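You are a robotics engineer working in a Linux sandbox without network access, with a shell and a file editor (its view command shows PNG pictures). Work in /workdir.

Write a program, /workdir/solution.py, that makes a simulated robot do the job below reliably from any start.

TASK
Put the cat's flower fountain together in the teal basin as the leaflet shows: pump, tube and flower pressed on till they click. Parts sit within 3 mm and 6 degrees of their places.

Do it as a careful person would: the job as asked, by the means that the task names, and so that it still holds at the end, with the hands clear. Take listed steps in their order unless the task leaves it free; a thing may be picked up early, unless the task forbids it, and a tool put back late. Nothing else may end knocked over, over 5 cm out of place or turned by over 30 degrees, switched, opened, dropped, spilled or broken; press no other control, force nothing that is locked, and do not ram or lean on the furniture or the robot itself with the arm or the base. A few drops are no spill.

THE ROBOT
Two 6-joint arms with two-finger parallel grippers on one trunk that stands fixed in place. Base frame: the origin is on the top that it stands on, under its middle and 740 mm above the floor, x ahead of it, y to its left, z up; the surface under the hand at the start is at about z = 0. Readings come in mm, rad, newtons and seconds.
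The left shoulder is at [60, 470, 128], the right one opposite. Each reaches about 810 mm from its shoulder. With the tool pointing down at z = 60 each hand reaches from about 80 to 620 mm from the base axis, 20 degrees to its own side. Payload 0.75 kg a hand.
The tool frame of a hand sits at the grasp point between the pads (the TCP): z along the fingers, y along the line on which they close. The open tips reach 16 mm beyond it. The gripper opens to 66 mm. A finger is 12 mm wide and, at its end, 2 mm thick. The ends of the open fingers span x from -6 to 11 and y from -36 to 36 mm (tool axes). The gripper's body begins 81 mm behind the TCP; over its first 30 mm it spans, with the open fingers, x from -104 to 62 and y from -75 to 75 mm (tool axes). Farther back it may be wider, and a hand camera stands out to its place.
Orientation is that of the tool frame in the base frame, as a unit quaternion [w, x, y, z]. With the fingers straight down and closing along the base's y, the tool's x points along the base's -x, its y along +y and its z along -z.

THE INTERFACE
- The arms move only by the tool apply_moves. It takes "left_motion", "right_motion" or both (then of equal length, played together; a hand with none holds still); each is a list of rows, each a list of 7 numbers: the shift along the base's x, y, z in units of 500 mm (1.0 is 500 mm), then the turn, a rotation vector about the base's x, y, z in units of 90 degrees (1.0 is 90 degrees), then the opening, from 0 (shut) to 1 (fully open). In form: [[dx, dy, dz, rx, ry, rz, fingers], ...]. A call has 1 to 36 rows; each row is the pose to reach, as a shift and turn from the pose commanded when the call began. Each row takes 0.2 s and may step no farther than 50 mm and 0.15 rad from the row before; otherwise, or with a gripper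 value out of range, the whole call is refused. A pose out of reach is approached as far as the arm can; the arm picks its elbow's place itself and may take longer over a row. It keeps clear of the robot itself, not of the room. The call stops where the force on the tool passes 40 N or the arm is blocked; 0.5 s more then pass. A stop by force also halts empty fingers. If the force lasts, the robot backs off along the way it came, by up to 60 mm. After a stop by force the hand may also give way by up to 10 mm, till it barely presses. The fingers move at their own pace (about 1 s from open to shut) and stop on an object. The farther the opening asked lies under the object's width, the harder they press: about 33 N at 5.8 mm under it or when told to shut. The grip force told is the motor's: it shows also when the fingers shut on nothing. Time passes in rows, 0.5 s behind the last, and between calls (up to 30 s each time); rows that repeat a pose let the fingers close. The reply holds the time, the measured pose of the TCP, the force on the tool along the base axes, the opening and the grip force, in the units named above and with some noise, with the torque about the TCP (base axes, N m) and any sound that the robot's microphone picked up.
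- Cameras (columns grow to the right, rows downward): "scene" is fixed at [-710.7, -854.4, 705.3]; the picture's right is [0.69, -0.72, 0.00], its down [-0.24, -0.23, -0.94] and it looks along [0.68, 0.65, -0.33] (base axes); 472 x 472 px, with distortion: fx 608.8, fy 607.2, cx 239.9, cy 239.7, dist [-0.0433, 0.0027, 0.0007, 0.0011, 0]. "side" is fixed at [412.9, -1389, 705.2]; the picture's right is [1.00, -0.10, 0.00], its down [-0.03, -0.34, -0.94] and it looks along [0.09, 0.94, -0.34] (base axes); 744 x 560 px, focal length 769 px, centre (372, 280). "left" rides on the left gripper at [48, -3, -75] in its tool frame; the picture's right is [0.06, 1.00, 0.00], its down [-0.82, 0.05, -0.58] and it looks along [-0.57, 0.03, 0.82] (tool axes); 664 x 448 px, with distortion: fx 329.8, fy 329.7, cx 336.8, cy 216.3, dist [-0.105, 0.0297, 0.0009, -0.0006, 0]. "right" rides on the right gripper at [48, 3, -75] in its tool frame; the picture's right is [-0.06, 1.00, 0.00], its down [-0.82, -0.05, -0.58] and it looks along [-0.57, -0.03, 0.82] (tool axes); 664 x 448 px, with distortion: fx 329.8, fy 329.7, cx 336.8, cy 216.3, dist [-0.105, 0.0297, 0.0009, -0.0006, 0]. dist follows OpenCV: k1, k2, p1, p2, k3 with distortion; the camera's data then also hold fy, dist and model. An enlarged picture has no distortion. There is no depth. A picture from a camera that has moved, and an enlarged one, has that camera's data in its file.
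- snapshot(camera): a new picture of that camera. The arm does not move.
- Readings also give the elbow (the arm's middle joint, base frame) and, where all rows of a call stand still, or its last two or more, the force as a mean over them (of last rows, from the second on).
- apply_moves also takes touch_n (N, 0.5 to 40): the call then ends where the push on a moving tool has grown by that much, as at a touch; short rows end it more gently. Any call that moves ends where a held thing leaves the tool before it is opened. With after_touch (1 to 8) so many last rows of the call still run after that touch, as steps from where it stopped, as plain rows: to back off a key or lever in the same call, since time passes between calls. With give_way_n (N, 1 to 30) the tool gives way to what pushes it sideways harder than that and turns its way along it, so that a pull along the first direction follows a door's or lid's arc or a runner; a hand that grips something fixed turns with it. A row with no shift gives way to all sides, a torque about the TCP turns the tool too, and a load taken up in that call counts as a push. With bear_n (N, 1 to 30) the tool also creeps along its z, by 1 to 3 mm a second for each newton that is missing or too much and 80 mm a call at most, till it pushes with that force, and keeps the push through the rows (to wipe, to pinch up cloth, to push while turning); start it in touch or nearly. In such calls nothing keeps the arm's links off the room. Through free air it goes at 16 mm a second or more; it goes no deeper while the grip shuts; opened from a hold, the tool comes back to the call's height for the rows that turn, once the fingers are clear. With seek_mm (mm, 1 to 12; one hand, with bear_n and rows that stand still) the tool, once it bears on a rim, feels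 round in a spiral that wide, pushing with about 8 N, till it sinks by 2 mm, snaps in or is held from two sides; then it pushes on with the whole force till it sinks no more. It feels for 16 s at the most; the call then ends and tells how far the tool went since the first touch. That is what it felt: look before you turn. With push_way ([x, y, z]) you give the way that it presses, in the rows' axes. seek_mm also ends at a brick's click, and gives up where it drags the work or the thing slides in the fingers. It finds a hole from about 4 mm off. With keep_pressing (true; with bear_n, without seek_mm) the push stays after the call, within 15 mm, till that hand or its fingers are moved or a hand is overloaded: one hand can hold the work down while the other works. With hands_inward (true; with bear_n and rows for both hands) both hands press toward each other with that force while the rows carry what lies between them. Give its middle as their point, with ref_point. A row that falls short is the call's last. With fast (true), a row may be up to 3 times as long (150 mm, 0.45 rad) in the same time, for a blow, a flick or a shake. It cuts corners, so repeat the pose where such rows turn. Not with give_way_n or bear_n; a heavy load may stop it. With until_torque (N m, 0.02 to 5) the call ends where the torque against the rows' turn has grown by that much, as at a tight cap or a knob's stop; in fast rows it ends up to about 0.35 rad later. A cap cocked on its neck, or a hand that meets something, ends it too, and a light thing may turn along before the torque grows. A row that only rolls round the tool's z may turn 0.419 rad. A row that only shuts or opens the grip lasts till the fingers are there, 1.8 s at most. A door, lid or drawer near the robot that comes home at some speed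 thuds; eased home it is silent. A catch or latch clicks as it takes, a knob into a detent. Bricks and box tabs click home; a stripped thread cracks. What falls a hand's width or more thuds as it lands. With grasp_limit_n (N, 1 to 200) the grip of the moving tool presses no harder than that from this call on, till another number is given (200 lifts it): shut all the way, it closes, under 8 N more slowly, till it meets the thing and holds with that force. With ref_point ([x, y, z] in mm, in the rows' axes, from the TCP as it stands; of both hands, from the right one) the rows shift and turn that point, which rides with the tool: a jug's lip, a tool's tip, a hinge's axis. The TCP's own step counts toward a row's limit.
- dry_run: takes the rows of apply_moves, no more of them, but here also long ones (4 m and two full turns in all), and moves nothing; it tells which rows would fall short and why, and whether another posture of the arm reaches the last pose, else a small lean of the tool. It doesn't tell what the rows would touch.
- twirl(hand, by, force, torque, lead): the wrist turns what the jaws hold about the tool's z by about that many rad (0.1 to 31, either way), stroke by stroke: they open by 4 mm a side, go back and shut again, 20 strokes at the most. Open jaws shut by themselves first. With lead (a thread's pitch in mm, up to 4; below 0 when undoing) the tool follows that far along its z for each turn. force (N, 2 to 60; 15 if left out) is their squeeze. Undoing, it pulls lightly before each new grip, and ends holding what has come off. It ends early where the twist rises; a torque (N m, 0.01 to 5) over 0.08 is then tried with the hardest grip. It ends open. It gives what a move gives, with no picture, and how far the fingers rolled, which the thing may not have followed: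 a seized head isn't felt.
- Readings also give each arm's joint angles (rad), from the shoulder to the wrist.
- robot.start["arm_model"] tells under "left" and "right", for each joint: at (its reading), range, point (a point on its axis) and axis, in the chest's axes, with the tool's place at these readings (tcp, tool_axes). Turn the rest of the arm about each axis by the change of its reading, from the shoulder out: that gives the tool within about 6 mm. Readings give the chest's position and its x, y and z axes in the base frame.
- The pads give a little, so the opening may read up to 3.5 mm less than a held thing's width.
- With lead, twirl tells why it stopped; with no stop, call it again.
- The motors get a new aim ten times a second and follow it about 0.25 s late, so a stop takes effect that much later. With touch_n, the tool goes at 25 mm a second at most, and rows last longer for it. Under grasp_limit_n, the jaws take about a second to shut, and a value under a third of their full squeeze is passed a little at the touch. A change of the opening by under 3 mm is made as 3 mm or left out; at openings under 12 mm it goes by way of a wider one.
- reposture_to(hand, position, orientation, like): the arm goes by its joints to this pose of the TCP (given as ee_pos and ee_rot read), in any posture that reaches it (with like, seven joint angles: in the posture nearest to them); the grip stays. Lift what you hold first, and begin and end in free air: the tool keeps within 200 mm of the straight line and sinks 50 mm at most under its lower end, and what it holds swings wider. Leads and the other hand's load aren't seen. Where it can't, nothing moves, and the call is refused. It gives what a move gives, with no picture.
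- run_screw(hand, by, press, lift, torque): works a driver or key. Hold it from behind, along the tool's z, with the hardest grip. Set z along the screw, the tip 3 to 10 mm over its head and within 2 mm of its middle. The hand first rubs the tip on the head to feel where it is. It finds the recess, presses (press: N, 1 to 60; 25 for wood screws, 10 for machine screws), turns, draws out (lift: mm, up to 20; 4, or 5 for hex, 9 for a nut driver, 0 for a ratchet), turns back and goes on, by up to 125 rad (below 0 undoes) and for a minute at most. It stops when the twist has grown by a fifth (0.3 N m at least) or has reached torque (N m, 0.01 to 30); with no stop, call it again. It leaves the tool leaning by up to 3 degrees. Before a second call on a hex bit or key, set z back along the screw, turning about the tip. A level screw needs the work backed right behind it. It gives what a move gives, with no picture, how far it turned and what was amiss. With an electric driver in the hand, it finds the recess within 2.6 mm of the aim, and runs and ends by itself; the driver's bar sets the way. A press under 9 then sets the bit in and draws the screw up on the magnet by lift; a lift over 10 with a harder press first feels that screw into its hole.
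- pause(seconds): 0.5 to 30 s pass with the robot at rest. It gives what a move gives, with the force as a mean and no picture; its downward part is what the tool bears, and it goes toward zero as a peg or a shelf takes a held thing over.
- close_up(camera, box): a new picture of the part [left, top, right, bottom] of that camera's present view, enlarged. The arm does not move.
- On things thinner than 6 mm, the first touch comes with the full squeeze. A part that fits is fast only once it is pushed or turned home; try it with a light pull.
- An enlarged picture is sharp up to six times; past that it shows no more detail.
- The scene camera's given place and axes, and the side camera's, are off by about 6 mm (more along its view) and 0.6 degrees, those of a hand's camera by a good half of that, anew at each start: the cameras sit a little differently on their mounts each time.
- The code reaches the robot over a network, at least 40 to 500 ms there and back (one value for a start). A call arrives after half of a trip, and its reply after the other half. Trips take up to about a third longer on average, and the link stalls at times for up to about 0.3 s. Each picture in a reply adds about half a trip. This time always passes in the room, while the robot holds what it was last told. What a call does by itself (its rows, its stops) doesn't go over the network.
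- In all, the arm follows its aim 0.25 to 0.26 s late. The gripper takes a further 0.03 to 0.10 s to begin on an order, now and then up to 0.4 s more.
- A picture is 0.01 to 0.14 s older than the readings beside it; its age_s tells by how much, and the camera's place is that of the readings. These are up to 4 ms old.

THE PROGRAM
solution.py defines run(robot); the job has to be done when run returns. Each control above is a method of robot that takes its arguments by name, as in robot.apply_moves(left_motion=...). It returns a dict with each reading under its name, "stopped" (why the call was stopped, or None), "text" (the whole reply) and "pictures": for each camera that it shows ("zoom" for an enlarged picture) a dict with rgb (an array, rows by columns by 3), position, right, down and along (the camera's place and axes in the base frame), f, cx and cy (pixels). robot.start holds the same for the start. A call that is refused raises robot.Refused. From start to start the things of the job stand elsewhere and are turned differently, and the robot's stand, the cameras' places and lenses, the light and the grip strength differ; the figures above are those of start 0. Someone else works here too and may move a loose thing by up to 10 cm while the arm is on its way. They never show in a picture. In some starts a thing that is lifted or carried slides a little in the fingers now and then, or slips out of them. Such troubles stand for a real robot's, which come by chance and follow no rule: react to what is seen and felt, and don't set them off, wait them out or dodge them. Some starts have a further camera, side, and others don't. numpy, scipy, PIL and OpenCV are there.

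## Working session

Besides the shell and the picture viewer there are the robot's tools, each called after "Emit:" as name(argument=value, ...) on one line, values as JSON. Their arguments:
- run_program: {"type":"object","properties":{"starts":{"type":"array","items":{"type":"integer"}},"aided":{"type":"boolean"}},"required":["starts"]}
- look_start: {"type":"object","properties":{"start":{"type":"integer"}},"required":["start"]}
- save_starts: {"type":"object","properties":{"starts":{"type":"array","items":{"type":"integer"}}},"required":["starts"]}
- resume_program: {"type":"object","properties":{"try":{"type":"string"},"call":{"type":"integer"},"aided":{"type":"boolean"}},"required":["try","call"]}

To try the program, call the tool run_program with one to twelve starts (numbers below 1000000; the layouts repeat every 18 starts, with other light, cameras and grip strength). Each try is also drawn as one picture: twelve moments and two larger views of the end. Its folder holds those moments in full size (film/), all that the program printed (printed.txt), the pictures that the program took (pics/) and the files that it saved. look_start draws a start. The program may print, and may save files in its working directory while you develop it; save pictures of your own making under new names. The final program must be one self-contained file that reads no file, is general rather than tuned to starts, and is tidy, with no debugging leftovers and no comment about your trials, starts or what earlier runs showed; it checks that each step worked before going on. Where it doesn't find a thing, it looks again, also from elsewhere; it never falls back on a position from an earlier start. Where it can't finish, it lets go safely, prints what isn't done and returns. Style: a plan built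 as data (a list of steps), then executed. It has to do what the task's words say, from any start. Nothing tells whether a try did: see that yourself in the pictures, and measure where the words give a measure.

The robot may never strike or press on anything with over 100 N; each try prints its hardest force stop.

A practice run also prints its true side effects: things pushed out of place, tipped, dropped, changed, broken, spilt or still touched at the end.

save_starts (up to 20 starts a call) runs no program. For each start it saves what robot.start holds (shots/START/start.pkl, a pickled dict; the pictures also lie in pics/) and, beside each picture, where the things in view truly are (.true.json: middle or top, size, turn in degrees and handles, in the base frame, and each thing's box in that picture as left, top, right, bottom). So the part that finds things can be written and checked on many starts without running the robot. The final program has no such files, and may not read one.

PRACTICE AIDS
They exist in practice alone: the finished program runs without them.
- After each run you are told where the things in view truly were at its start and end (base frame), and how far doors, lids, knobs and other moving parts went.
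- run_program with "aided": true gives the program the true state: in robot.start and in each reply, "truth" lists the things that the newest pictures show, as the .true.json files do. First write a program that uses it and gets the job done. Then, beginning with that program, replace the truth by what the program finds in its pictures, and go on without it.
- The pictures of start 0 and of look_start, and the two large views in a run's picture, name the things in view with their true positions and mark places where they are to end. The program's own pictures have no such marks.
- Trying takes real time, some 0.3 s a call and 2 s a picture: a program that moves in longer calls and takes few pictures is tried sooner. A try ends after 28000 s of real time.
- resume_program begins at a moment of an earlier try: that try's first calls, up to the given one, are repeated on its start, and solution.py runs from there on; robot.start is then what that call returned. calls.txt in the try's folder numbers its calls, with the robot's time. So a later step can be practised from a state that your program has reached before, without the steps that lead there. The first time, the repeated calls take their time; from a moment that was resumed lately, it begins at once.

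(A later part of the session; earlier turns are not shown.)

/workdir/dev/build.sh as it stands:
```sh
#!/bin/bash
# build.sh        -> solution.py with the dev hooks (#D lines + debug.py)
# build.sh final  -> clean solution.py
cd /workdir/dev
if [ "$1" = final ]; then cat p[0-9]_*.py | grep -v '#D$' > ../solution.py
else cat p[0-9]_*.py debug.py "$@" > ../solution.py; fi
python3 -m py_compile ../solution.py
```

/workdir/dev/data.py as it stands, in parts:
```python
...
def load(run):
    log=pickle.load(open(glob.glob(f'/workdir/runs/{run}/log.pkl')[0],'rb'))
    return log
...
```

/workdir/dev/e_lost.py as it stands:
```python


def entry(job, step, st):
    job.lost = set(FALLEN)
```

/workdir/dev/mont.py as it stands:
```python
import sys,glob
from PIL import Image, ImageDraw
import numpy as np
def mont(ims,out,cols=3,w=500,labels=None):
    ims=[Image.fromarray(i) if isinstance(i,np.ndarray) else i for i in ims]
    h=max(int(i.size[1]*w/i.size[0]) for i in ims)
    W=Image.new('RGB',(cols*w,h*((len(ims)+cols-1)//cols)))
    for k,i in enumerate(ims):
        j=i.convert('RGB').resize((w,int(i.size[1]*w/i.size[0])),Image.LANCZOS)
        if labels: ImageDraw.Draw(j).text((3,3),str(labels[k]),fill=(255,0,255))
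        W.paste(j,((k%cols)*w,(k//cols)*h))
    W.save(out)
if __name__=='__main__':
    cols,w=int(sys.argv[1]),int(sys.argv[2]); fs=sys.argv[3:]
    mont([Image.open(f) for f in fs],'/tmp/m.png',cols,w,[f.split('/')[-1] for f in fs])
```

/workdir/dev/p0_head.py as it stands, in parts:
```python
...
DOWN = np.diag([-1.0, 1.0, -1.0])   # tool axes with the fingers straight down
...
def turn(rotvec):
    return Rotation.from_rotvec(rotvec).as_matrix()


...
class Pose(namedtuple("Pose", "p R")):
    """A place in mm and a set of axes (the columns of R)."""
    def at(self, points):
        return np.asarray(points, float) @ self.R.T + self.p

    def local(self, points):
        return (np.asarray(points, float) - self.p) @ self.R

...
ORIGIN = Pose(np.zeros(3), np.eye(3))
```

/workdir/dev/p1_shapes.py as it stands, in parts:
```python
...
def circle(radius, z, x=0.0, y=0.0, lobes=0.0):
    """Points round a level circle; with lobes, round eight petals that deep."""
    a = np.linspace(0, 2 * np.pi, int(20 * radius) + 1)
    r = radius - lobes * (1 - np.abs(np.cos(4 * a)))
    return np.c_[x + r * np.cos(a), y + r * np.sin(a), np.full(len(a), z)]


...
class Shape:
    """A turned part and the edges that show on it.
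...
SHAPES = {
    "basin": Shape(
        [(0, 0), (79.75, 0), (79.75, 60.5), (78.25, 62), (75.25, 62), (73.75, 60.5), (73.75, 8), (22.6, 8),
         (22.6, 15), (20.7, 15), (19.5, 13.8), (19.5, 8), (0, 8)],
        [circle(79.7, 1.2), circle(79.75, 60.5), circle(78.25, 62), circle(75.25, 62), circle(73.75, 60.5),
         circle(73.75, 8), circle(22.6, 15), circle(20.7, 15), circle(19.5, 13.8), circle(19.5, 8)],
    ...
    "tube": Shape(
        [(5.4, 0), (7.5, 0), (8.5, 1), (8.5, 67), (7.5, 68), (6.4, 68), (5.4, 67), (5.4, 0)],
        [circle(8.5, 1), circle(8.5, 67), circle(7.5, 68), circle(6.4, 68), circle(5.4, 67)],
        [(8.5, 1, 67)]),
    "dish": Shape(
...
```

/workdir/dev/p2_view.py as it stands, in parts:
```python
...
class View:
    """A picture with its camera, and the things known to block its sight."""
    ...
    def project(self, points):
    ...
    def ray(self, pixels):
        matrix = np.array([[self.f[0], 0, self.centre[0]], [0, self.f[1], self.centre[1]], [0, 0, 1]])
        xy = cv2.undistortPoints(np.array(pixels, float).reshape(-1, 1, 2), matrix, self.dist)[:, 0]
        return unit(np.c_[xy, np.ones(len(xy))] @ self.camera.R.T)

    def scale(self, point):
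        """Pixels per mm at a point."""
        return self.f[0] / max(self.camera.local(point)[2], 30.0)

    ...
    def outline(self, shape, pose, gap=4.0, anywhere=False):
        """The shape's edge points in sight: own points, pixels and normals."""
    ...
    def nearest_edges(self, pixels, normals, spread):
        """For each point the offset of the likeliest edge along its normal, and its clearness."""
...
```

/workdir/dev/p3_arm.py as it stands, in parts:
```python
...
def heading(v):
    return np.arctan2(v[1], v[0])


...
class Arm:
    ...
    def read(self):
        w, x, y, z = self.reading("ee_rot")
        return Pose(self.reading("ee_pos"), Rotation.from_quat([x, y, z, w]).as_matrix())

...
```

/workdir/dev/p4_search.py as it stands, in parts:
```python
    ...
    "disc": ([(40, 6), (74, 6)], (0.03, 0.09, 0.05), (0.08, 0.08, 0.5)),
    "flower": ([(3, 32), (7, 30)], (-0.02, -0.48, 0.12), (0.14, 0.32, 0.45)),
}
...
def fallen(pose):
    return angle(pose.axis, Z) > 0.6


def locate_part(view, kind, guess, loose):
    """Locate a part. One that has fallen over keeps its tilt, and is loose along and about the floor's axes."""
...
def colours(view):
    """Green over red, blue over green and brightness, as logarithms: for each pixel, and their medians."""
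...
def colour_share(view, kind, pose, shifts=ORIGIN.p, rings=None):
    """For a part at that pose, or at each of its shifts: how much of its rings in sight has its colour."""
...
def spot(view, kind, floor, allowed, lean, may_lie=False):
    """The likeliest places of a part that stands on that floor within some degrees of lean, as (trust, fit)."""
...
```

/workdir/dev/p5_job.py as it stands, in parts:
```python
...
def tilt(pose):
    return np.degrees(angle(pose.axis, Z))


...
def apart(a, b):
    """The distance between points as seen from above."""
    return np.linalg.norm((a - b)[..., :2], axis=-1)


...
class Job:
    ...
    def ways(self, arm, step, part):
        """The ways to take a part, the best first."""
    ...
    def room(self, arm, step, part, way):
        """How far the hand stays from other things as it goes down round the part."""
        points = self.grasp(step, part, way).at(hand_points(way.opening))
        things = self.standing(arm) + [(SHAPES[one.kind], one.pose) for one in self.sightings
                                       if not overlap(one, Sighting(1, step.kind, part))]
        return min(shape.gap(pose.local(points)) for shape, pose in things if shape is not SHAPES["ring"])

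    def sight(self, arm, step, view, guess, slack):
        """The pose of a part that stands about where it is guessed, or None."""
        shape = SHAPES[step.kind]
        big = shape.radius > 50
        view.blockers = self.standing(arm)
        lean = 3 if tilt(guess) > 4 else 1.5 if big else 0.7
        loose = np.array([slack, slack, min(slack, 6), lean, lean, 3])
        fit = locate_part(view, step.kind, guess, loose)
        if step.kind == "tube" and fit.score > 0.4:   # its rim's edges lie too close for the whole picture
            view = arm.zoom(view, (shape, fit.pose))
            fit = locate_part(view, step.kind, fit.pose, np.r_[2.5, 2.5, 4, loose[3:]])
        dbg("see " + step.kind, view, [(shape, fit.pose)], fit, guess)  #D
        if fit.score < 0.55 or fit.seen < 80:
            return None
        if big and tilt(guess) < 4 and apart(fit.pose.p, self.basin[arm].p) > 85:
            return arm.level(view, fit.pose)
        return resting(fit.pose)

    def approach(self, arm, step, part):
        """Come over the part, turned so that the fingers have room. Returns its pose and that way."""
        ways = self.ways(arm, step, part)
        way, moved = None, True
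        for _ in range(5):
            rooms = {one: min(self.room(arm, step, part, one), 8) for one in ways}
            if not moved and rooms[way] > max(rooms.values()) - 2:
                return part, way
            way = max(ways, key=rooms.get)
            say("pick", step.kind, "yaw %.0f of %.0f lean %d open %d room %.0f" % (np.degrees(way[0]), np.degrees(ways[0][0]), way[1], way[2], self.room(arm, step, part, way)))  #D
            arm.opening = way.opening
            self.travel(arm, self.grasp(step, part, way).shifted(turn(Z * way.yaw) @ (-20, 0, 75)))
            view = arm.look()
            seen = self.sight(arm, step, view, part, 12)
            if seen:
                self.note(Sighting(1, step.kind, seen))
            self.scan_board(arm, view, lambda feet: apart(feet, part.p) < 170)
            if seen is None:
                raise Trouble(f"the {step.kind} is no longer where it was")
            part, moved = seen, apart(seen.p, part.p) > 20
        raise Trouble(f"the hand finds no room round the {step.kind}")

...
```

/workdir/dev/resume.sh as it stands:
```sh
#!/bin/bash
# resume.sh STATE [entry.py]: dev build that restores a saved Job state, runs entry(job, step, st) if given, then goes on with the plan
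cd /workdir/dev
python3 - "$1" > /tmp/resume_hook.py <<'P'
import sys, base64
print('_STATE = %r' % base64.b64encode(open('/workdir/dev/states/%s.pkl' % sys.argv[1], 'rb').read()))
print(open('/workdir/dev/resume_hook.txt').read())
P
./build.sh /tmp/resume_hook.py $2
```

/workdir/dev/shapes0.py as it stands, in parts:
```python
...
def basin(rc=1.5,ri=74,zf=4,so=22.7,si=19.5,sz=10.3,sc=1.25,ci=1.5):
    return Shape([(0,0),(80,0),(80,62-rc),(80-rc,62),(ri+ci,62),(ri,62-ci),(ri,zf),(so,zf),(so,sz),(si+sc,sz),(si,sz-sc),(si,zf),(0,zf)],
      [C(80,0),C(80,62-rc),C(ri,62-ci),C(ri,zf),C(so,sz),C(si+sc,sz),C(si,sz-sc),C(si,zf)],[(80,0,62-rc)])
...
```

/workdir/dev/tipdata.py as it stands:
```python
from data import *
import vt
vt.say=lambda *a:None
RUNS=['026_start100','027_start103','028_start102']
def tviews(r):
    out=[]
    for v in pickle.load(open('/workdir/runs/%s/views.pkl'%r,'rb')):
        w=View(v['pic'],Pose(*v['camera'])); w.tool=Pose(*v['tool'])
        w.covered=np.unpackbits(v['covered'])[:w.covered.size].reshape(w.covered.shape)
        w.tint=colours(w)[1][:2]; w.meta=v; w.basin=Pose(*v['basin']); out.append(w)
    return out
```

```bash
cd /workdir/runs/029_start100; grep -v "spot \|stack score\|press " log.txt | cut -c1-190 | awk '$1<215' | head -120
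```

```text
  0 RESUME drift [array([ 0.1, -0.1,  0.0]), array([ 0.0,  0.1, -0.1])] [65.7, 65.5] None
 40 pick pump yaw -29 of -29 lean -25 open 52 room 0
 43   [23] see pump score 0.73 seen 283 moved [-0.1 -2.0  3.6] turned [-0.7 -1.2 -1.3] 
 48   [27] see pump score 0.74 seen 292 moved [ 1.0  1.6 -1.8] turned [0.9 1.5 0.2] 
 48 above [ 0.1 -2.7 26.5]
 50   [28] see pump score 0.74 seen 290 moved [-0.4  0.2  0.4] turned [ 0.1  0.2 -0.1] 
 50 above [-0.1  0.2 24.6]
 51 STOPPED stopped in row 4 (left hand): the force on the tool changed by as much as was asked; the commanded pose now lies on the row's line, as far along as the tool got
 51 TROUBLE pump stopped in row 4 (left hand): the force on the tool changed by as much as was asked; the commanded pose now lies on the row's line, as far along as the tool got [([-34.0, 12
 53 pick pump yaw -30 of -30 lean -25 open 47 room 0
 56   [29] see pump score 0.74 seen 290 moved [ 0.0 -0.3 -1.0] turned [-0.4 -0.7 -0.1] 
 60   [32] see pump score 0.72 seen 294 moved [ 0.7  1.8 -1.0] turned [1.2 2.1 0.3] 
 60 above [ 0.3 -2.2 26.9]
 61 STOPPED stopped in row 4 (left hand): the force on the tool changed by as much as was asked; the commanded pose now lies on the row's line, as far along as the tool got
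 61 TROUBLE pump stopped in row 4 (left hand): the force on the tool changed by as much as was asked; the commanded pose now lies on the row's line, as far along as the tool got [([-34.0, 12
 63 pick pump yaw -30 of -30 lean -25 open 47 room 0
 66   [33] see pump score 0.75 seen 293 moved [-0.0  0.2  0.1] turned [0.0 0.1 0.2] 
 70   [35] see pump score 0.73 seen 292 moved [ 0.7  1.6 -0.8] turned [1.2 2.1 0.0] 
 70 above [-0.6 -1.8 26.7]
 71 STOPPED stopped in row 5 (left hand): the force on the tool changed by as much as was asked; the commanded pose now lies on the row's line, as far along as the tool got
 71 TROUBLE pump stopped in row 5 (left hand): the force on the tool changed by as much as was asked; the commanded pose now lies on the row's line, as far along as the tool got [([-34.0, 13
 73 pick pump yaw -30 of -30 lean -25 open 47 room 0
 76   [36] see pump score 0.73 seen 292 moved [ 0.1 -0.4  0.1] turned [0.1 0.2 0.1] 
 82   [40] see pump score 0.76 seen 289 moved [ 0.8  2.1 -1.3] turned [ 1.1  1.9 -0.1] 
 82 above [ 0.3 -2.6 25.9]
 84   [41] see pump score 0.75 seen 292 moved [-0.5  0.3  0.1] turned [0.1 0.1 0.1] 
 84 above [-0.0  0.9 25.5]
 85 STOPPED stopped in row 5 (left hand): the force on the tool changed by as much as was asked; the commanded pose now lies on the row's line, as far along as the tool got
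 85 TROUBLE pump stopped in row 5 (left hand): the force on the tool changed by as much as was asked; the commanded pose now lies on the row's line, as far along as the tool got [([-33.0, 13
 87 pick pump yaw -30 of -30 lean -25 open 47 room 0
 90   [42] see pump score 0.73 seen 292 moved [ 0.1  0.3 -0.1] turned [ 0.1  0.1 -0.1] 
 95   [45] see pump score 0.74 seen 292 moved [ 0.6  2.0 -0.8] turned [1.1 1.9 0.0] 
 95 above [ 1.4 -1.9 27.0]
 97   [46] see pump score 0.76 seen 292 moved [-0.2 -0.1  0.2] turned [0.1 0.2 0.0] 
 97 above [-0.2  0.1 25.6]
 98 STOPPED stopped in row 5 (left hand): the force on the tool changed by as much as was asked; the commanded pose now lies on the row's line, as far along as the tool got
 98 TROUBLE pump stopped in row 5 (left hand): the force on the tool changed by as much as was asked; the commanded pose now lies on the row's line, as far along as the tool got [([-33.0, 13
100 pick pump yaw -30 of -30 lean -25 open 47 room 0
103   [47] see pump score 0.72 seen 295 moved [-0.3 -0.0  0.2] turned [-0.0 -0.1  0.0] 
108   [51] see pump score 0.76 seen 292 moved [ 0.9  1.8 -1.1] turned [ 1.2  2.1 -0.0] 
108 above [ 0.2 -0.4 27.1]
109 STOPPED stopped in row 5 (left hand): the force on the tool changed by as much as was asked; the commanded pose now lies on the row's line, as far along as the tool got
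109 TROUBLE pump stopped in row 5 (left hand): the force on the tool changed by as much as was asked; the commanded pose now lies on the row's line, as far along as the tool got [([-32.0, 14
111 pick pump yaw -30 of -30 lean 25 open 47 room 0
114   [52] see pump score 0.83 seen 100 moved [-20.5  13.8  -2.5] turned [-1.3 -2.3 -0.7] 
116 pick pump yaw -30 of -30 lean 25 open 64 room 2
120   [56] see pump score 0.59 seen 407 moved [11.9 -8.2  3.3] turned [0.6 1.0 1.0] 
125   [60] see pump score 0.60 seen 424 moved [-1.8  1.2  0.3] turned [ 0.2  0.3 -0.1] 
125 above [ 2.2 -1.2 24.5]
127   [61] see pump score 0.62 seen 434 moved [-0.2 -0.1 -0.5] turned [-0.0 -0.1 -0.1] 
127 above [ 0.1  0.5 25.0]
129   [62] see pump score 0.54 seen 390 moved [-0.9 -0.5  0.5] turned [-0.1 -0.1 -0.1] 
129 TROUBLE pump the pump is no longer where it was [([-32.0, 146.0, -12.0], [4.0, 50.0], 90)]
131 pick pump yaw -29 of -29 lean -25 open 52 room 0
133   [63] see pump score 0.73 seen 278 moved [-2.8  2.8 -3.2] turned [ 0.4  0.6 -1.0] 
138   [66] see pump score 0.76 seen 290 moved [ 0.4  2.0 -0.3] turned [-0.1 -0.1  0.2] 
138 above [ 0.9 -1.8 26.5]
140   [67] see pump score 0.74 seen 306 moved [-0.0  0.5 -0.1] turned [-0.1 -0.2  0.2] 
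140 down [ 1.2 -1.9  4.3]
142   [68] see pump score 0.75 seen 292 moved [-0.5 -0.4  0.1] turned [ 0.2  0.3 -0.4] 
142 above [ 0.0  1.5 25.6]
144   [69] see pump score 0.77 seen 299 moved [0.2 0.4 0.1] turned [-0.2 -0.4  0.1] 
144 down [ 0.1 -0.2  0.5]
145 gripped 36.3 32.6
145 STAND UP at [168.0 129.0   5.0] yaw 18 lean 40 room 1 [([-32.0, 146.0, -12.0], [4.0, 49.0], 90)]
150 over place [ 0.5 -1.0 27.0] tilt [ 0.0  0.6 -0.0] F [ 1.9 -0.8  0.4] w 36.3
151 STOPPED stopped in row 9 (left hand): the force on the tool changed by as much as was asked; the commanded pose now lies on the row's line, as far along as the tool got
151 set down [ 1.0 -2.4  4.9] tilt [ 0.7  0.2 -0.2] F [ 1.0 -1.6  0.4] w 36.3
152 [([-80.0, 143.0, -4.0], [6.0, 65.0], 24)]
154 pick pump yaw -143 of -68 lean 12 open 47 room 5
158   [70] see pump score 0.83 seen 421 moved [-6.5 -0.6 -1.1] turned [-0.7 -0.6  0.0] 
161   [71] see pump score 0.79 seen 437 moved [-0.1 -0.2  1.1] turned [-0.7 -0.6  0.0] 
161 above [-1.4 -0.9 24.0]
163   [72] see pump score 0.78 seen 327 moved [-0.7  0.3  0.2] turned [-0.8 -0.6 -0.0] 
163 down [-1.4 -0.5 -0.8]
164 gripped 36.3 33.9
168   [73] part score 0.76 seen 301 moved [0.0 0.5 1.3] turned [ 0.0 -1.0 -0.0] near 0.76 wide 0.77
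170   [75] part score 0.68 seen 298 moved [0.0 0.8 0.0] turned [ 0.2 -0.0  0.0] near 0.68 wide 0.68
174   [77] part score 0.68 seen 297 moved [-0.1 -0.3  0.1] turned [ 0.1  0.1 -0.0] near 0.68 wide 0.68
174 over [ 2.9 -0.5  5.8] tilt 1.3 [([0.0, 0.0, 12.0], [28.0, 73.0], 1)]
178   [79] part score 0.67 seen 297 moved [-0.1  0.1 -0.1] turned [-0.0 -0.0  0.0] near 0.67 wide 0.67
178 over [-2.5  0.0  5.0] tilt 1.3 [([-1.0, 2.0, 11.0], [28.0, 72.0], 1)]
181   [81] part score 0.68 seen 297 moved [-0.3 -0.2  0.0] turned [-0.0  0.0  0.0] near 0.68 wide 0.68
181 over [-0.4 -0.8  6.1] tilt 0.2 [([-1.0, 0.0, 12.0], [29.0, 73.0], 1)]
182 lower -2 [ 0.6 -0.7  0.9] tilt [-0.0 -0.2  0.0] F [-3.6  1.0  8.3] w 36.3
187 SOUND heard snap
192   [84] inspect score 0.88 seen 391 moved [ 0.0 -0.1 -0.1] turned [ 0.0  0.0 -0.0] near 0.88 wide 0.88
192 colour 0.82
192 CONFIRM pump (array([ 0.0, -0.1, -0.1]), 'tilt 0.0') [([0.0, 0.0, -1.0], [16.0, 60.0], 0)]
192 pick collar yaw -68 of -68 lean 12 open 66 room 26
196   [85] see collar score 0.78 seen 663 moved [ 2.1 -1.2 -0.9] turned [-0.1 -0.1  0.0] 
199   [86] see collar score 0.79 seen 685 moved [0.1 0.5 0.2] turned [-0.0  0.2  0.0] 
199 above [-0.1 -0.4 25.3]
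201   [87] see collar score 0.79 seen 759 moved [-0.1 -0.2 -0.0] turned [-0.0  0.5 -0.0] 
201 down [-0.6 -0.4  0.2]
202 gripped 53.2 1.3
206   [88] part score 0.84 seen 706 moved [ 0.1 -0.8  1.3] turned [-1.2 -0.8 -1.2] near 0.84 wide 0.84
208   [90] part score 0.79 seen 705 moved [ 0.5 -0.1 -0.2] turned [ 0.6 -0.3 -0.4] near 0.79 wide 0.79
212   [92] part score 0.81 seen 700 moved [ 0.1 -0.0  0.1] turned [ 0.1  0.1 -0.5] near 0.81 wide 0.81
212 over [-0.7 -0.6  5.8] tilt 0.2 [([-1.0, 0.0, 24.0], [51.0, 74.0], 1)]
```

```bash
cd /workdir/runs/029_start100; grep -v "spot \|stack score\|part score\|see " log.txt | cut -c1-150 | awk '$1>222 && $1<330' | head -75; grep "spot flower\|spot tube" log.txt | cut -c1-140 | head -20
```

```text
224   [99] inspect score 0.86 seen 605 moved [-0.1  0.2  0.2] turned [-0.1 -0.1 -0.0] near 0.86 wide 0.87
224 colour 0.84
224 CONFIRM collar (array([-0.1,  0.2,  0.2]), 'tilt 0.2') [([0.0, 0.0, -5.0], [23.0, 45.0], 0)]
224 pick tube yaw -58 of -58 lean 35 open 43 room 92
235 above [ 0.2  1.2 25.0]
238 down [0.2 1.1 0.7]
239 gripped 15.6 32.7
239 STAND UP at [168.0 129.0   5.0] yaw -162 lean -55 room 30 [([-92.0, 197.0, -23.0], [6.0, 27.0], 90)]
245 over place [ 0.0 -0.1 27.3] tilt [-0.0 -0.1 -0.1] F [1.5 0.4 0.9] w 15.6
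246 STOPPED stopped in row 9 (left hand): the force on the tool changed by as much as was asked; the commanded pose now lies on the row's line, as far
246 set down [-0.5 -1.5  5.4] tilt [ 0.6 -0.3 -0.5] F [ 1.1 -0.7  1.1] w 15.6
247 [([-85.0, 144.0, 3.0], [8.0, 77.0], 178)]
249 pick tube yaw -68 of -68 lean 12 open 43 room 74
258 above [ 0.4  0.3 23.8]
261 down [-0.3 -0.1 -1.2]
262 gripped 15.8 32.8
272 over [-1.0  1.7  3.7] tilt 0.4 [([1.0, 2.0, 59.0], [64.0, 132.0], 180)]
276 over [ 0.2 -0.4  4.8] tilt 0.4 [([-1.0, 0.0, 60.0], [65.0, 133.0], 180)]
277 lower 5 [ 0.2 -0.3  5.3] tilt [0.1 0.4 0.0] F [ 0.1 -0.3  1.1] w 15.8
278 lower 0 [ 0.2 -0.2 -0.2] tilt [0.0 0.3 0.0] F [0.6 1.0 1.1] w 15.8
279 press 4 sunk 0.1 [0.6 0.9 6.9]
280 press 8 sunk 0.1 [-0.1  1.1  9.9]
281 press 12 sunk 0.1 [ 0.4 -0.9 16.2]
282 press 16 sunk 0.1 [ 0.5 -0.5 18.1]
283 press 20 sunk 0.1 [ 0.9  2.4 19.3]
284 press 24 sunk 0.1 [ 1.0  0.2 24.5]
285 press 28 sunk 2.6 [ 1.4  0.8 24.2]
290   [117] inspect score 0.71 seen 270 moved [-0.3  0.4  0.5] turned [0.1 0.1 0.0] near 0.71 wide 0.71
290 colour 0.77
290 CONFIRM tube (array([-0.3,  0.4,  0.5]), 'tilt 0.1') [([0.0, 0.0, 41.0], [46.0, 114.0], 180)]
297 on top [ 0.2  0.1 -0.4] tilt [-0.2  0.0  0.3] F [1.3 0.5 3.3] w 0.0
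298 press 4 sunk 0.6 [ 0.8 -2.1  9.0]
299 press 8 sunk 0.7 [-0.2  1.3 11.6]
300 press 12 sunk 0.8 [-0.6  0.8 15.8]
301 press 16 sunk 0.8 [-0.6  2.5 19.0]
302 press 20 sunk 0.6 [ 0.5 -2.0 23.1]
303 press 24 sunk 0.6 [ 1.1 -0.4 26.0]
304 press 28 sunk 0.7 [ 0.6  0.8 29.8]
305 press 32 sunk 0.7 [ 0.2  2.2 32.8]
310   [123] inspect score 0.73 seen 253 moved [-0.2  0.1  0.5] turned [0.1 0.0 0.0] near 0.73 wide 0.73
310 colour 0.72
310 CONFIRM tube (array([-0.2,  0.1,  0.5]), 'tilt 0.1') [([0.0, 0.0, 41.0], [46.0, 114.0], 180)]
315 on top [ 2.7 -0.2 -0.2] tilt [-0.2 -0.4  0.2] F [1.1 0.0 4.8] w 0.0
316 press 4 sunk 0.0 [ 1.5 -2.0 10.6]
317 press 8 sunk 0.0 [ 1.4 -2.2 14.3]
318 press 12 sunk 0.0 [ 0.0  1.5 16.6]
319 press 16 sunk 0.0 [-0.5  2.1 19.9]
320 press 20 sunk -0.1 [-0.3  3.2 21.9]
321 press 24 sunk -0.1 [-0.5  3.5 25.6]
322 press 28 sunk 0.0 [-0.7  3.3 30.6]
323 press 32 sunk 0.0 [ 0.4  1.3 33.1]
328   [129] inspect score 0.73 seen 254 moved [-0.2  0.1  0.6] turned [-0.1  0.0  0.0] near 0.73 wide 0.73
328 colour 0.75
328 CONFIRM tube (array([-0.2,  0.1,  0.6]), 'tilt 0.1') [([0.0, 0.0, 41.0], [46.0, 114.0], 180)]
 28   [15] spot tube score 0.40 seen 188 moved [ 1.7 -3.2  2.2] turned [-0.1  0.5  5.2] trust 0.40 at [ 340.0 -460.0   20.0]
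 29   [16] spot flower score 0.35 seen 406 moved [ 0.1 -1.2  6.0] turned [-0.1  0.0  0.2] trust 0.29 at [ 159.0 -272.0    4.0]
 30   [17] spot tube score 0.36 seen 138 moved [-2.5  2.0 -2.5] turned [-0.3  0.3 -5.6] trust 0.36 at [ 329.0 -484.0    7.0]
 40   [22] spot tube score 0.90 seen 149 moved [1.5 1.4 3.6] turned [-0.3 -0.2 -0.7] trust 0.60 at [139.0 217.0  12.0]
 44   [25] spot tube score 0.88 seen 214 moved [-0.9  0.6  0.5] turned [-1.6 -1.0  0.0] trust 0.88 at [175.0 157.0  15.0]
 77   [37] spot tube score 0.88 seen 299 moved [-0.1  0.1  0.2] turned [-0.1 -0.1 -0.1] trust 0.88 at [140.0 214.0  15.0]
 78   [38] spot tube score 0.58 seen 184 moved [-0.0 -0.0  0.7] turned [-0.4 -0.3  0.1] trust 0.58 at [166.0 172.0  15.0]
 91   [43] spot tube score 0.88 seen 212 moved [-0.2 -0.3  1.3] turned [-0.8 -0.5  0.0] trust 0.88 at [175.0 156.0  15.0]
104   [48] spot tube score 0.61 seen 172 moved [ 0.7 -1.2  0.8] turned [-0.5 -0.3  0.0] trust 0.61 at [166.0 171.0  15.0]
134   [64] spot tube score 0.89 seen 203 moved [-0.5  0.5  0.6] turned [-1.7 -1.0 -0.0] trust 0.89 at [175.0 156.0  14.0]
230   [101] spot tube score 0.92 seen 179 moved [-0.6  0.4  1.4] turned [ 0.6  0.4 -0.1] trust 0.92 at [141.0 211.0  17.0]
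231   [102] spot tube score 0.59 seen 167 moved [-0.7  0.6 -1.4] turned [-1.3 -0.8 -0.0] trust 0.59 at [131.0 227.0  17.0]
500   [195] spot flower score 0.34 seen 396 moved [ 0.3 -0.9  3.3] turned [ 0.1 -0.2  0.2] trust 0.29 at [ 158.0 -273.0    4.0]
517   [200] spot flower score 0.74 seen 561 moved [-0.4  0.3 -1.5] turned [1.0 0.7 0.7] trust 0.53 at [ 167.0 -260.0    7.0]
530   [205] spot flower score 0.74 seen 580 moved [ 1.7 -0.1 -2.3] turned [-0.8 -5.6 -0.2] trust 0.56 at [ 172.0 -262.0    9.0]
```

```bash
cd /workdir/runs/029_start100; python3 ../../dev/mont.py 3 520 d023* d028* d056* d069* d070* d072*
```

```text
(no output)
```

View /tmp/m.png

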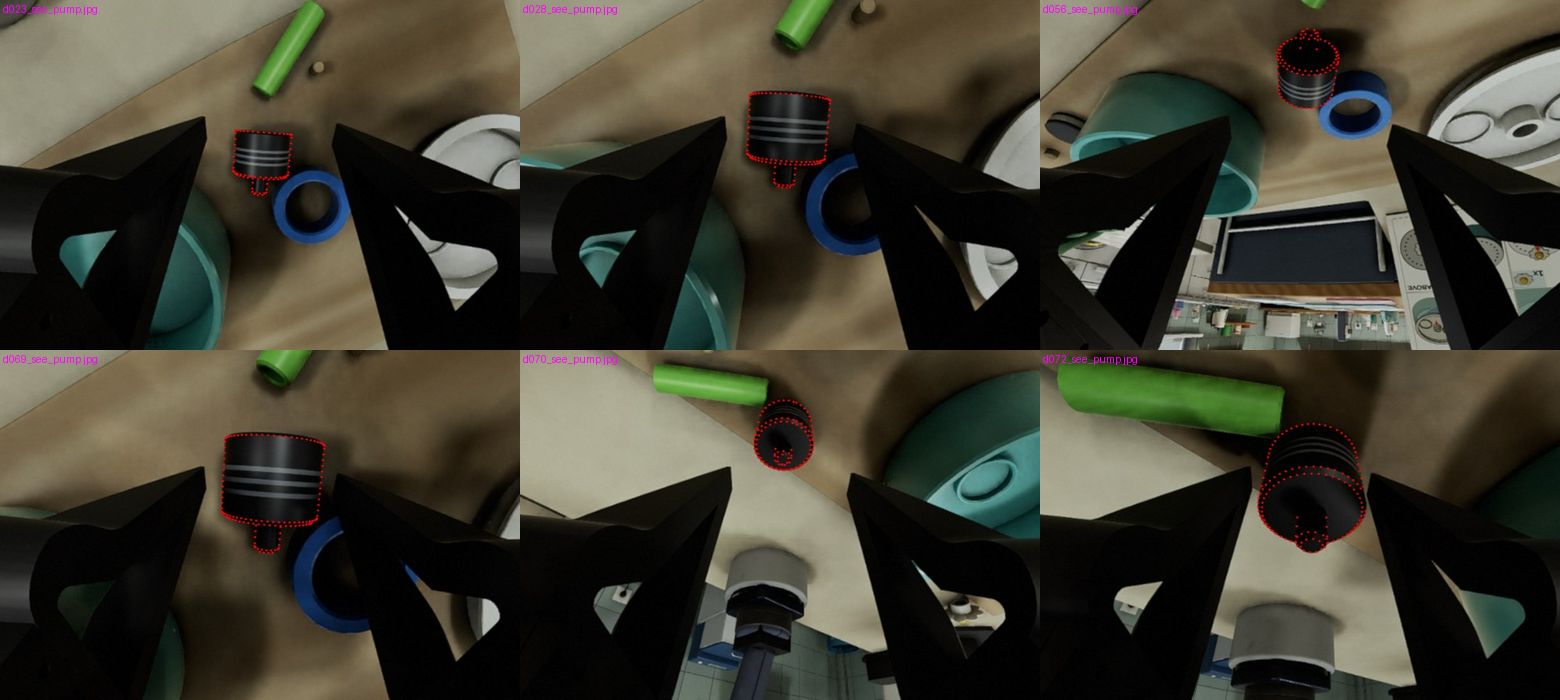

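```bash
cd /workdir/dev; python3 - <<'E'
from tipdata import *
log=pickle.load(open('/workdir/runs/029_start100/log.pkl','rb'))
ims=[];lab=[]
for i,(n,kw,r) in enumerate(log):
    if n=='close_up' and (225<i<262 or 285<i<292): ims.append(r['pictures']['zoom']['rgb']); lab.append(i)
log=pickle.load(open('/workdir/runs/025_start100/log.pkl','rb'))
k=[int(l.split()[0]) for l in open('/workdir/runs/025_start100/log.txt') if 'see tube' in l]
for i in k[:3]: ims.append(log[i][2]['pictures']['zoom']['rgb']); lab.append('right way %d'%i)
mont(ims,'/tmp/m.png',4,400,lab)
V=tviews('026_start100'); c=np.array([150,-262,20.])
for i in (15,17):
    v=V[i]
    for s,q in spot(v,'flower',v.basin.p[2],lambda f:apart(f,c)<50,1.5,True):
        px=v.project(q.pose.at([[0,0,32],[3,0,32],[7,0,30],[-7,0,30]])); seen,med=colours(v)
        print(i,'trust %.2f score %.2f tilt %.0f colour %.2f'%(s,q.score,tilt(q.pose),colour_share(v,'flower',q.pose)),(v.read(seen,px)-np.r_[v.tint,med[2]]).round(2).tolist())
E
```

```text
15 trust 0.44 score 0.51 tilt 3 colour 0.40 [[-0.05999999865889549, -0.7200000286102295, 0.11999999731779099], [-0.05999999865889549, -0.7599999904632568, 0.10999999940395355], [-0.10000000149011612, -0.8600000143051147, -0.09000000357627869], [-0.10999999940395355, -0.9900000095367432, -0.12999999523162842]]
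15 trust 0.38 score 0.61 tilt 48 colour 0.25 [[-0.12999999523162842, -1.0299999713897705, -0.20000000298023224], [-0.12999999523162842, -0.9700000286102295, -0.17000000178813934], [-0.10999999940395355, -0.7300000190734863, -0.10999999940395355], [-0.07000000029802322, -0.8299999833106995, 0.03999999910593033]]
15 trust 0.23 score 0.26 tilt 48 colour 0.42 [[-0.10000000149011612, -0.5400000214576721, -0.10000000149011612], [-0.11999999731779099, -0.7699999809265137, -0.17000000178813934], [-0.09000000357627869, -0.8700000047683716, -0.05000000074505806], [0.0, 0.03999999910593033, 0.17000000178813934]]
17 trust 0.43 score 0.63 tilt 48 colour 0.29 [[-0.14000000059604645, -1.0399999618530273, -0.23000000417232513], [-0.12999999523162842, -0.9300000071525574, -0.18000000715255737], [-0.10999999940395355, -0.6800000071525574, -0.12999999523162842], [-0.07999999821186066, -0.8299999833106995, 0.019999999552965164]]
17 trust 0.42 score 0.63 tilt 48 colour 0.28 [[-0.14000000059604645, -1.0399999618530273, -0.23000000417232513], [-0.12999999523162842, -0.9300000071525574, -0.18000000715255737], [-0.10999999940395355, -0.6800000071525574, -0.12999999523162842], [-0.07999999821186066, -0.8299999833106995, 0.019999999552965164]]
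17 trust 0.18 score 0.25 tilt 48 colour 0.32 [[-0.09000000357627869, -0.09000000357627869, -0.009999999776482582], [-0.10000000149011612, -0.10000000149011612, -0.07000000029802322], [-0.10000000149011612, -0.09000000357627869, -0.10000000149011612], [-0.07000000029802322, -0.07000000029802322, 0.09000000357627869]]
```

View /tmp/m.png

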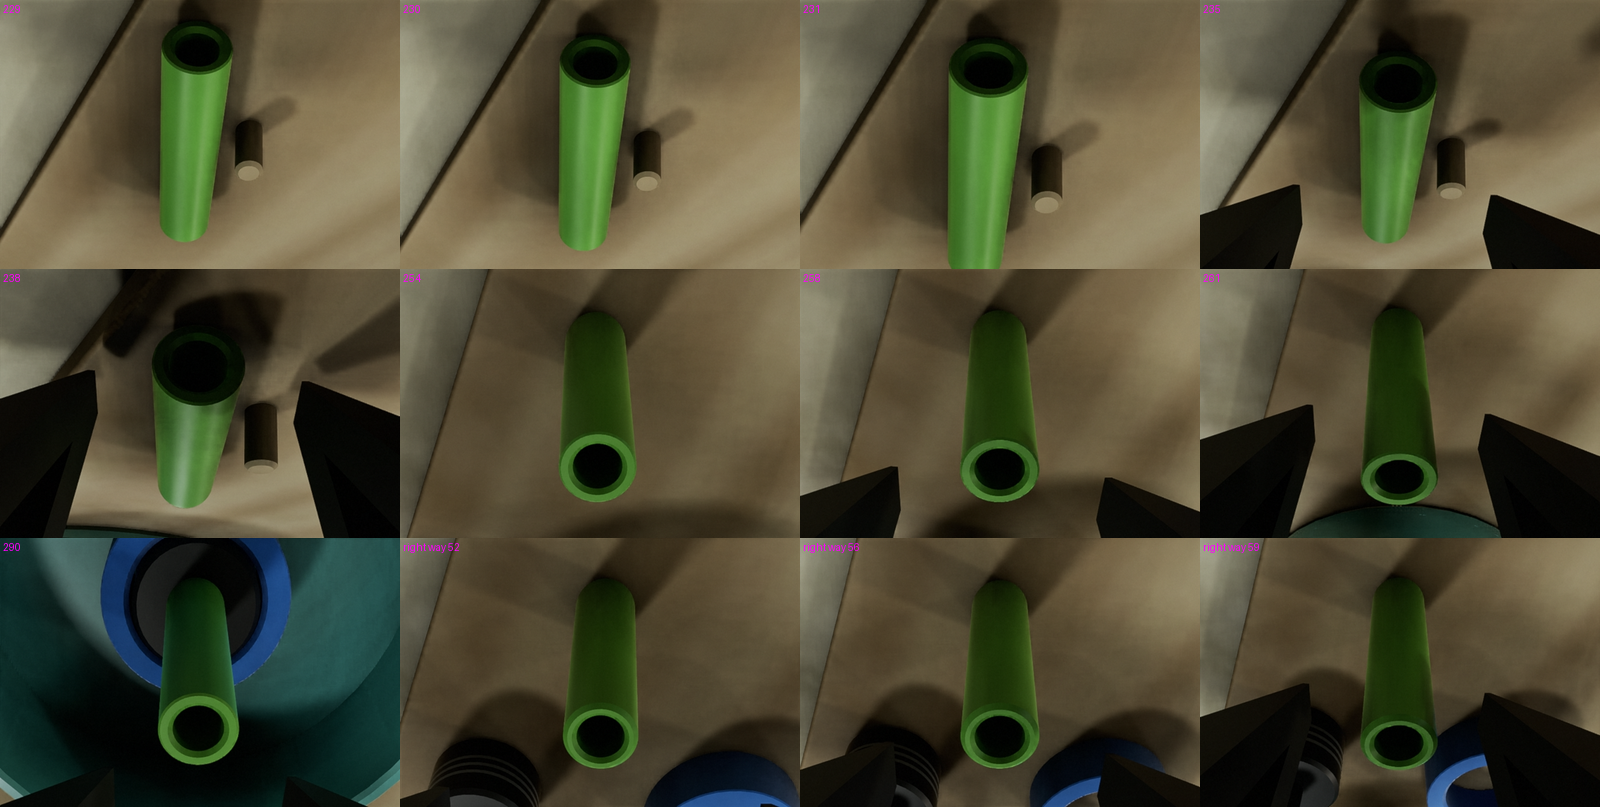

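```bash
cd /workdir/dev; cat > f5.py <<'E'
from tipdata import *
def zooms(run,calls):
    log=pickle.load(open('/workdir/runs/%s/log.pkl'%run,'rb'))
    return [View(log[i][2]['pictures']['zoom']) for i in calls]
def find(w,axis_guess):
    seen,med=colours(w); m=(seen[...,0]>0.25)&(seen[...,1]<-0.3)
    ys,xs=np.nonzero(m); d=w.ray([[xs.mean(),ys.mean()]])[0]
    best=None
    for h in ((17,) if axis_guess is not None else (42,)):
        c=w.camera.p+d*(h-w.camera.p[2])/d[2]
        R=np.eye(3) if axis_guess is None else turn(Z*axis_guess)@turn(Y*np.pi/2)
        g=Pose(c-R[:,2]*34,R)
        for l in (8,3): g=locate_part(w,'tube',g,np.array([l,l,l,2,2,.1])).pose
    return g
if __name__=='__main__':
  for run,calls in (('029_start100',(254,258,261)),('025_start100',(52,55,58))):
    for w in zooms(run,calls):
        g=find(w,None); rs=np.arange(4.5,9.6,0.05); e=heading(g.local(w.camera.p))
        out=[]
        for a0 in (e+np.pi/2,e-np.pi/2,e):
            prof=np.mean([cv2.remap(w.tone,w.project(g.at(np.c_[rs*np.cos(a),rs*np.sin(a),np.full(len(rs),68)]))[None].astype(np.float32),None,cv2.INTER_LINEAR)[0].mean(1) for a in a0+np.linspace(-.3,.3,9)],axis=0)
            gr=np.abs(np.gradient(cv2.GaussianBlur(prof[None],(0,0),2)[0])); out.append(' '.join('%.1f'%rs[k] for k in range(1,len(gr)-1) if gr[k]>gr[k-1] and gr[k]>=gr[k+1] and gr[k]>0.4))
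        print(run,' | '.join(out))
  ims=[cv2.resize(w.rgb[230:440,230:440],None,fx=2.4,fy=2.4,interpolation=cv2.INTER_CUBIC) for w in zooms('029_start100',(254,))+zooms('025_start100',(52,))]
  V=tviews('026_start100'); ims.append(cv2.resize(V[5].rgb[50:370,220:540],(504,504),interpolation=cv2.INTER_CUBIC))
  mont([np.clip(i*1.6,0,255).astype(np.uint8) for i in ims],'/tmp/m.png',3,504)
E
python3 f5.py
```

```text
029_start100 5.1 6.4 8.1 8.6 | 5.1 6.5 8.3 8.7 | 6.8 7.4 9.1
029_start100 4.8 6.5 8.1 8.7 | 4.9 5.6 6.4 8.3 8.7 | 5.4 7.1 9.2
029_start100 5.0 6.4 8.1 8.4 9.0 | 5.1 6.4 8.1 8.5 | 6.3 8.2Traceback (most recent call last):
  File "/workdir/dev/f5.py", line 17, in <module>
    for w in zooms(run,calls):
             ~~~~~^^^^^^^^^^^
  File "/workdir/dev/f5.py", line 4, in zooms
    return [View(log[i][2]['pictures']['zoom']) for i in calls]
                 ~~~~~~~~~~~~~~~~~~~~~^^^^^^^^
KeyError: 'zoom'
```

View /tmp/m.png

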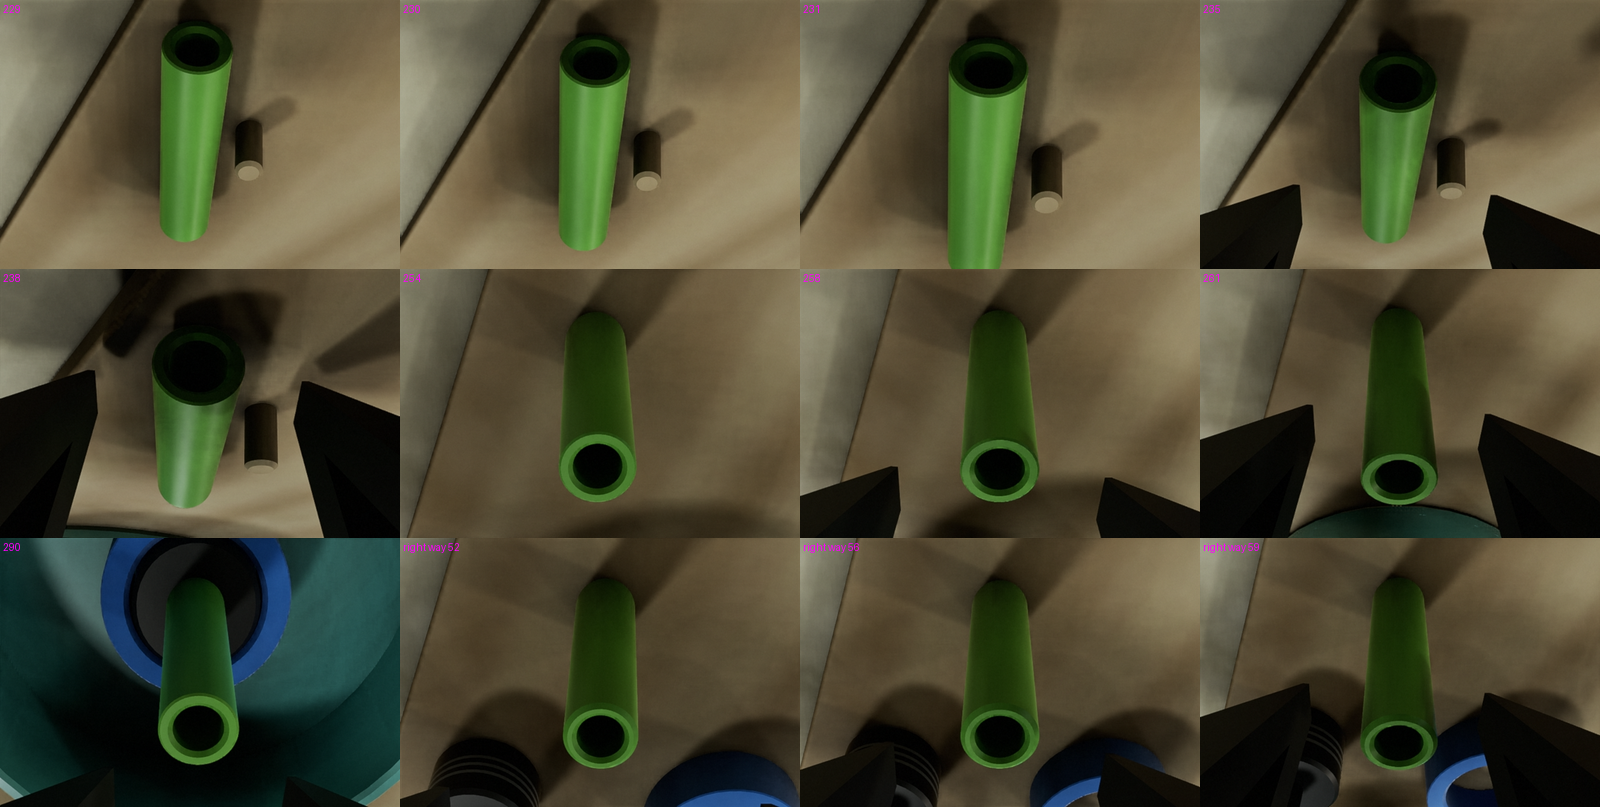

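```bash
cd /workdir/dev; cat > f6.py <<'E'
from f5 import *
SHAPES['tube']=Shape([(6.4, 0), (8.1, 0), (8.5, 0.4), (8.5, 67), (7.5, 68), (6.4, 68), (5.2, 66.8), (5.2, 1.2), (6.4,0)],
  [circle(5.2,1.2),circle(6.4,0),circle(8.1,0),circle(8.5, 0.4), circle(8.5, 67), circle(7.5, 68), circle(6.4, 68), circle(5.2, 66.8)],[(8.5, 0.4, 67)])
L=[(w,123) for w in zooms('029_start100',(228,230,231,235,238))]
L+=[(w,123) for w in zooms('029_start100',(44,77,91,134))]
V=tviews('026_start100'); L+=[(V[5],123),(V[7],123)]
V=tviews('027_start103'); L+=[(V[6],97)]
for w,h in L:
    g=find(w,np.radians(h)); out=[]
    for flip in (ORIGIN,Pose(Z*68,turn(X*np.pi))):
        f=locate_part(w,'tube',g*flip,np.array([1,1,1,1,1,1.]))
        own,px,nr=w.outline(SHAPES['tube'],f.pose,gap=2); e=(own[:,2]<1.3)|(own[:,2]>66.7)
        off,cl=w.nearest_edges(px[e],nr[e],max(0.9,0.15*w.scale(g.p)))
        out.append('h%.0f score %.3f ends %.3f'%(np.degrees(heading(f.pose.axis)),f.score,(cl*np.exp(-.5*(off/(0.15*w.scale(g.p)))**2)).mean()))
    print('scale %.1f'%w.scale(g.p),' | '.join(out))
E
python3 f6.py
```

```text
Traceback (most recent call last):
  File "/workdir/dev/f6.py", line 4, in <module>
    L=[(w,123) for w in zooms('029_start100',(228,230,231,235,238))]
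                        ~~~~~^^^^^^^^^^^^^^^^^^^^^^^^^^^^^^^^^^^^^^
  File "/workdir/dev/f5.py", line 4, in zooms
    return [View(log[i][2]['pictures']['zoom']) for i in calls]
                 ~~~~~~~~~~~~~~~~~~~~~^^^^^^^^
KeyError: 'zoom'
```

```bash
cd /workdir/dev; python3 - <<'E'
s=open('f5.py').read()
s=s.replace("return [View(log[i][2]['pictures']['zoom']) for i in calls]","return [View(log[j][2]['pictures']['zoom']) for i in calls for j in range(i,i+1) if log[j][0]=='close_up']")
open('f5.py','w').write(s)
s=open('f6.py').read().replace("(228,230,231,235,238)","range(226,239)")
open('f6.py','w').write(s)
E
python3 f6.py
```

```text
scale 4.8 h123 score 0.749 ends 0.496 | h-57 score 0.876 ends 0.683
scale 4.7 h123 score 0.744 ends 0.495 | h-57 score 0.875 ends 0.685
scale 5.3 h123 score 0.711 ends 0.463 | h-57 score 0.870 ends 0.695
scale 4.6 h123 score 0.714 ends 0.451 | h-57 score 0.845 ends 0.631
scale 5.3 h122 score 0.666 ends 0.497 | h-58 score 0.788 ends 0.598
scale 5.4 h122 score 0.802 ends 0.518 | h-58 score 0.890 ends 0.764
scale 5.2 h122 score 0.794 ends 0.493 | h-58 score 0.884 ends 0.740
scale 5.3 h122 score 0.802 ends 0.509 | h-58 score 0.888 ends 0.744
scale 5.3 h122 score 0.797 ends 0.489 | h-58 score 0.881 ends 0.728
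scale 3.6 h123 score 0.779 ends 0.481 | h-57 score 0.813 ends 0.547
scale 4.2 h123 score 0.807 ends 0.479 | h-57 score 0.845 ends 0.633
scale 3.7 h97 score 0.806 ends 0.515 | h-83 score 0.835 ends 0.582
```

```bash
cd /workdir/dev; python3 - <<'E'
def sub(s,a,b,n=1):
    assert s.count(a)==n,(a,s.count(a))
    return s.replace(a,b)
s=open('p1_shapes.py').read()
s=sub(s,'''        [(5.4, 0), (7.5, 0), (8.5, 1), (8.5, 67), (7.5, 68), (6.4, 68), (5.4, 67), (5.4, 0)],
        [circle(8.5, 1), circle(8.5, 67), circle(7.5, 68), circle(6.4, 68), circle(5.4, 67)],
        [(8.5, 1, 67)]),''','''        [(6.4, 0), (8.1, 0), (8.5, 0.4), (8.5, 67), (7.5, 68), (6.4, 68), (5.4, 67), (5.2, 1.2), (6.4, 0)],
        [circle(5.2, 1.2), circle(6.4, 0), circle(8.1, 0), circle(8.5, 0.4),
         circle(8.5, 67), circle(7.5, 68), circle(6.4, 68), circle(5.4, 67)],
        [(8.5, 0.4, 67)]),''')
open('p1_shapes.py','w').write(s)
s=open('p4_search.py').read()
s=sub(s,"(-0.02, -0.48, 0.12), (0.14, 0.32, 0.45))","(-0.04, -0.64, 0.06), (0.16, 0.47, 0.5))")
open('p4_search.py','w').write(s)
s=open('p5_job.py').read()
s=sub(s,'''            fit = locate_part(view, step.kind, fit.pose, np.r_[2.5, 2.5, 4, loose[3:]])
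''','''            ends = [ORIGIN, Pose(Z * shape.height, DOWN)] if fallen(guess) else [ORIGIN]   # their chamfers differ
            fit = max((locate_part(view, step.kind, fit.pose * end, np.r_[2.5, 2.5, 4, loose[3:]]) for end in ends),
                      key=lambda one: one.score)
''')
s=sub(s,'''        ways = self.ways(arm, step, part)
        way, moved = None, True
        for _ in range(5):
            rooms = {one: min(self.room(arm, step, part, one), 8) for one in ways}
            if not moved and rooms[way] > max(rooms.values()) - 2:
                return part, way
            way = max(ways, key=rooms.get)
''','''        way, moved = None, True
        for _ in range(5):
            rooms = {one: min(self.room(arm, step, part, one), 8) for one in self.ways(arm, step, part)}
            if not moved and self.room(arm, step, part, way) > max(rooms.values()) - 2:
                return part, way
            way = max(rooms, key=rooms.get)
''')
s=sub(s,"np.degrees(ways[0][0])","np.degrees(list(rooms)[0][0])")
open('p5_job.py','w').write(s)
E
cat d10.py | head -40
```

```text
import pickle,sys,numpy as np,glob
from collections import defaultdict
np.set_printoptions(suppress=True, linewidth=220, precision=2)
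R=pickle.load(open('colours.pkl','rb'))
for mode in sys.argv[1:]:
    out=sum([pickle.load(open(f,'rb')) for f in glob.glob(f'/tmp/spot_{mode}_*.pkl')],[])
    print(mode)
    for kind in 'basin pump collar tube dish pod disc flower'.split():
        per=defaultdict(list); miss=[]
        for o in out:
            if o[0]=='true' and o[1]==kind:
                r=R[o[2]]
                ps=[p for p in r['parts'] if p[0]==kind and p[2]==o[4]][0]
                d=np.linalg.norm(ps[1]-r['camera'][0])
                per[r['run']].append(o[3])
                if o[3]<.45 and d<500: miss.append((r['run'][9:],r['side'][0],r['k'],int(d),round(o[3],2),round(o[4],2),round(o[5],2)))
        print(kind,'hits per start',np.bincount([sum(t>.6 for t in v) for v in per.values()]),'miss',miss)
```

```bash
cd /workdir/dev; cat d9.py | head -40; ./resume.sh 025_start102_101 e_lost.py
```

```text
import pickle,sys,numpy as np,glob
np.set_printoptions(suppress=True, linewidth=220, precision=2)
for mode in sys.argv[1:]:
    out=sum([pickle.load(open(f,'rb')) for f in glob.glob(f'/tmp/spot_{mode}_*.pkl')],[])
    print(mode)
    for kind in 'basin pump collar tube dish pod disc flower'.split():
        t=np.array([o[3] for o in out if o[0]=='true' and o[1]==kind])
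        f=[o for o in out if o[0]=='false' and o[1]==kind]
        print('  %-7s n %3d  >0.45: %3d  >0.6: %3d  zero: %3d  median %.2f | false %3d (elsewhere %d, >0.6 elsewhere %d)'%(kind,len(t),(t>.45).sum(),(t>.6).sum(),(t==0).sum(),np.median(t),len(f),sum(not o[4] for o in f),sum(not o[4] and o[3]>.6 for o in f)))
```

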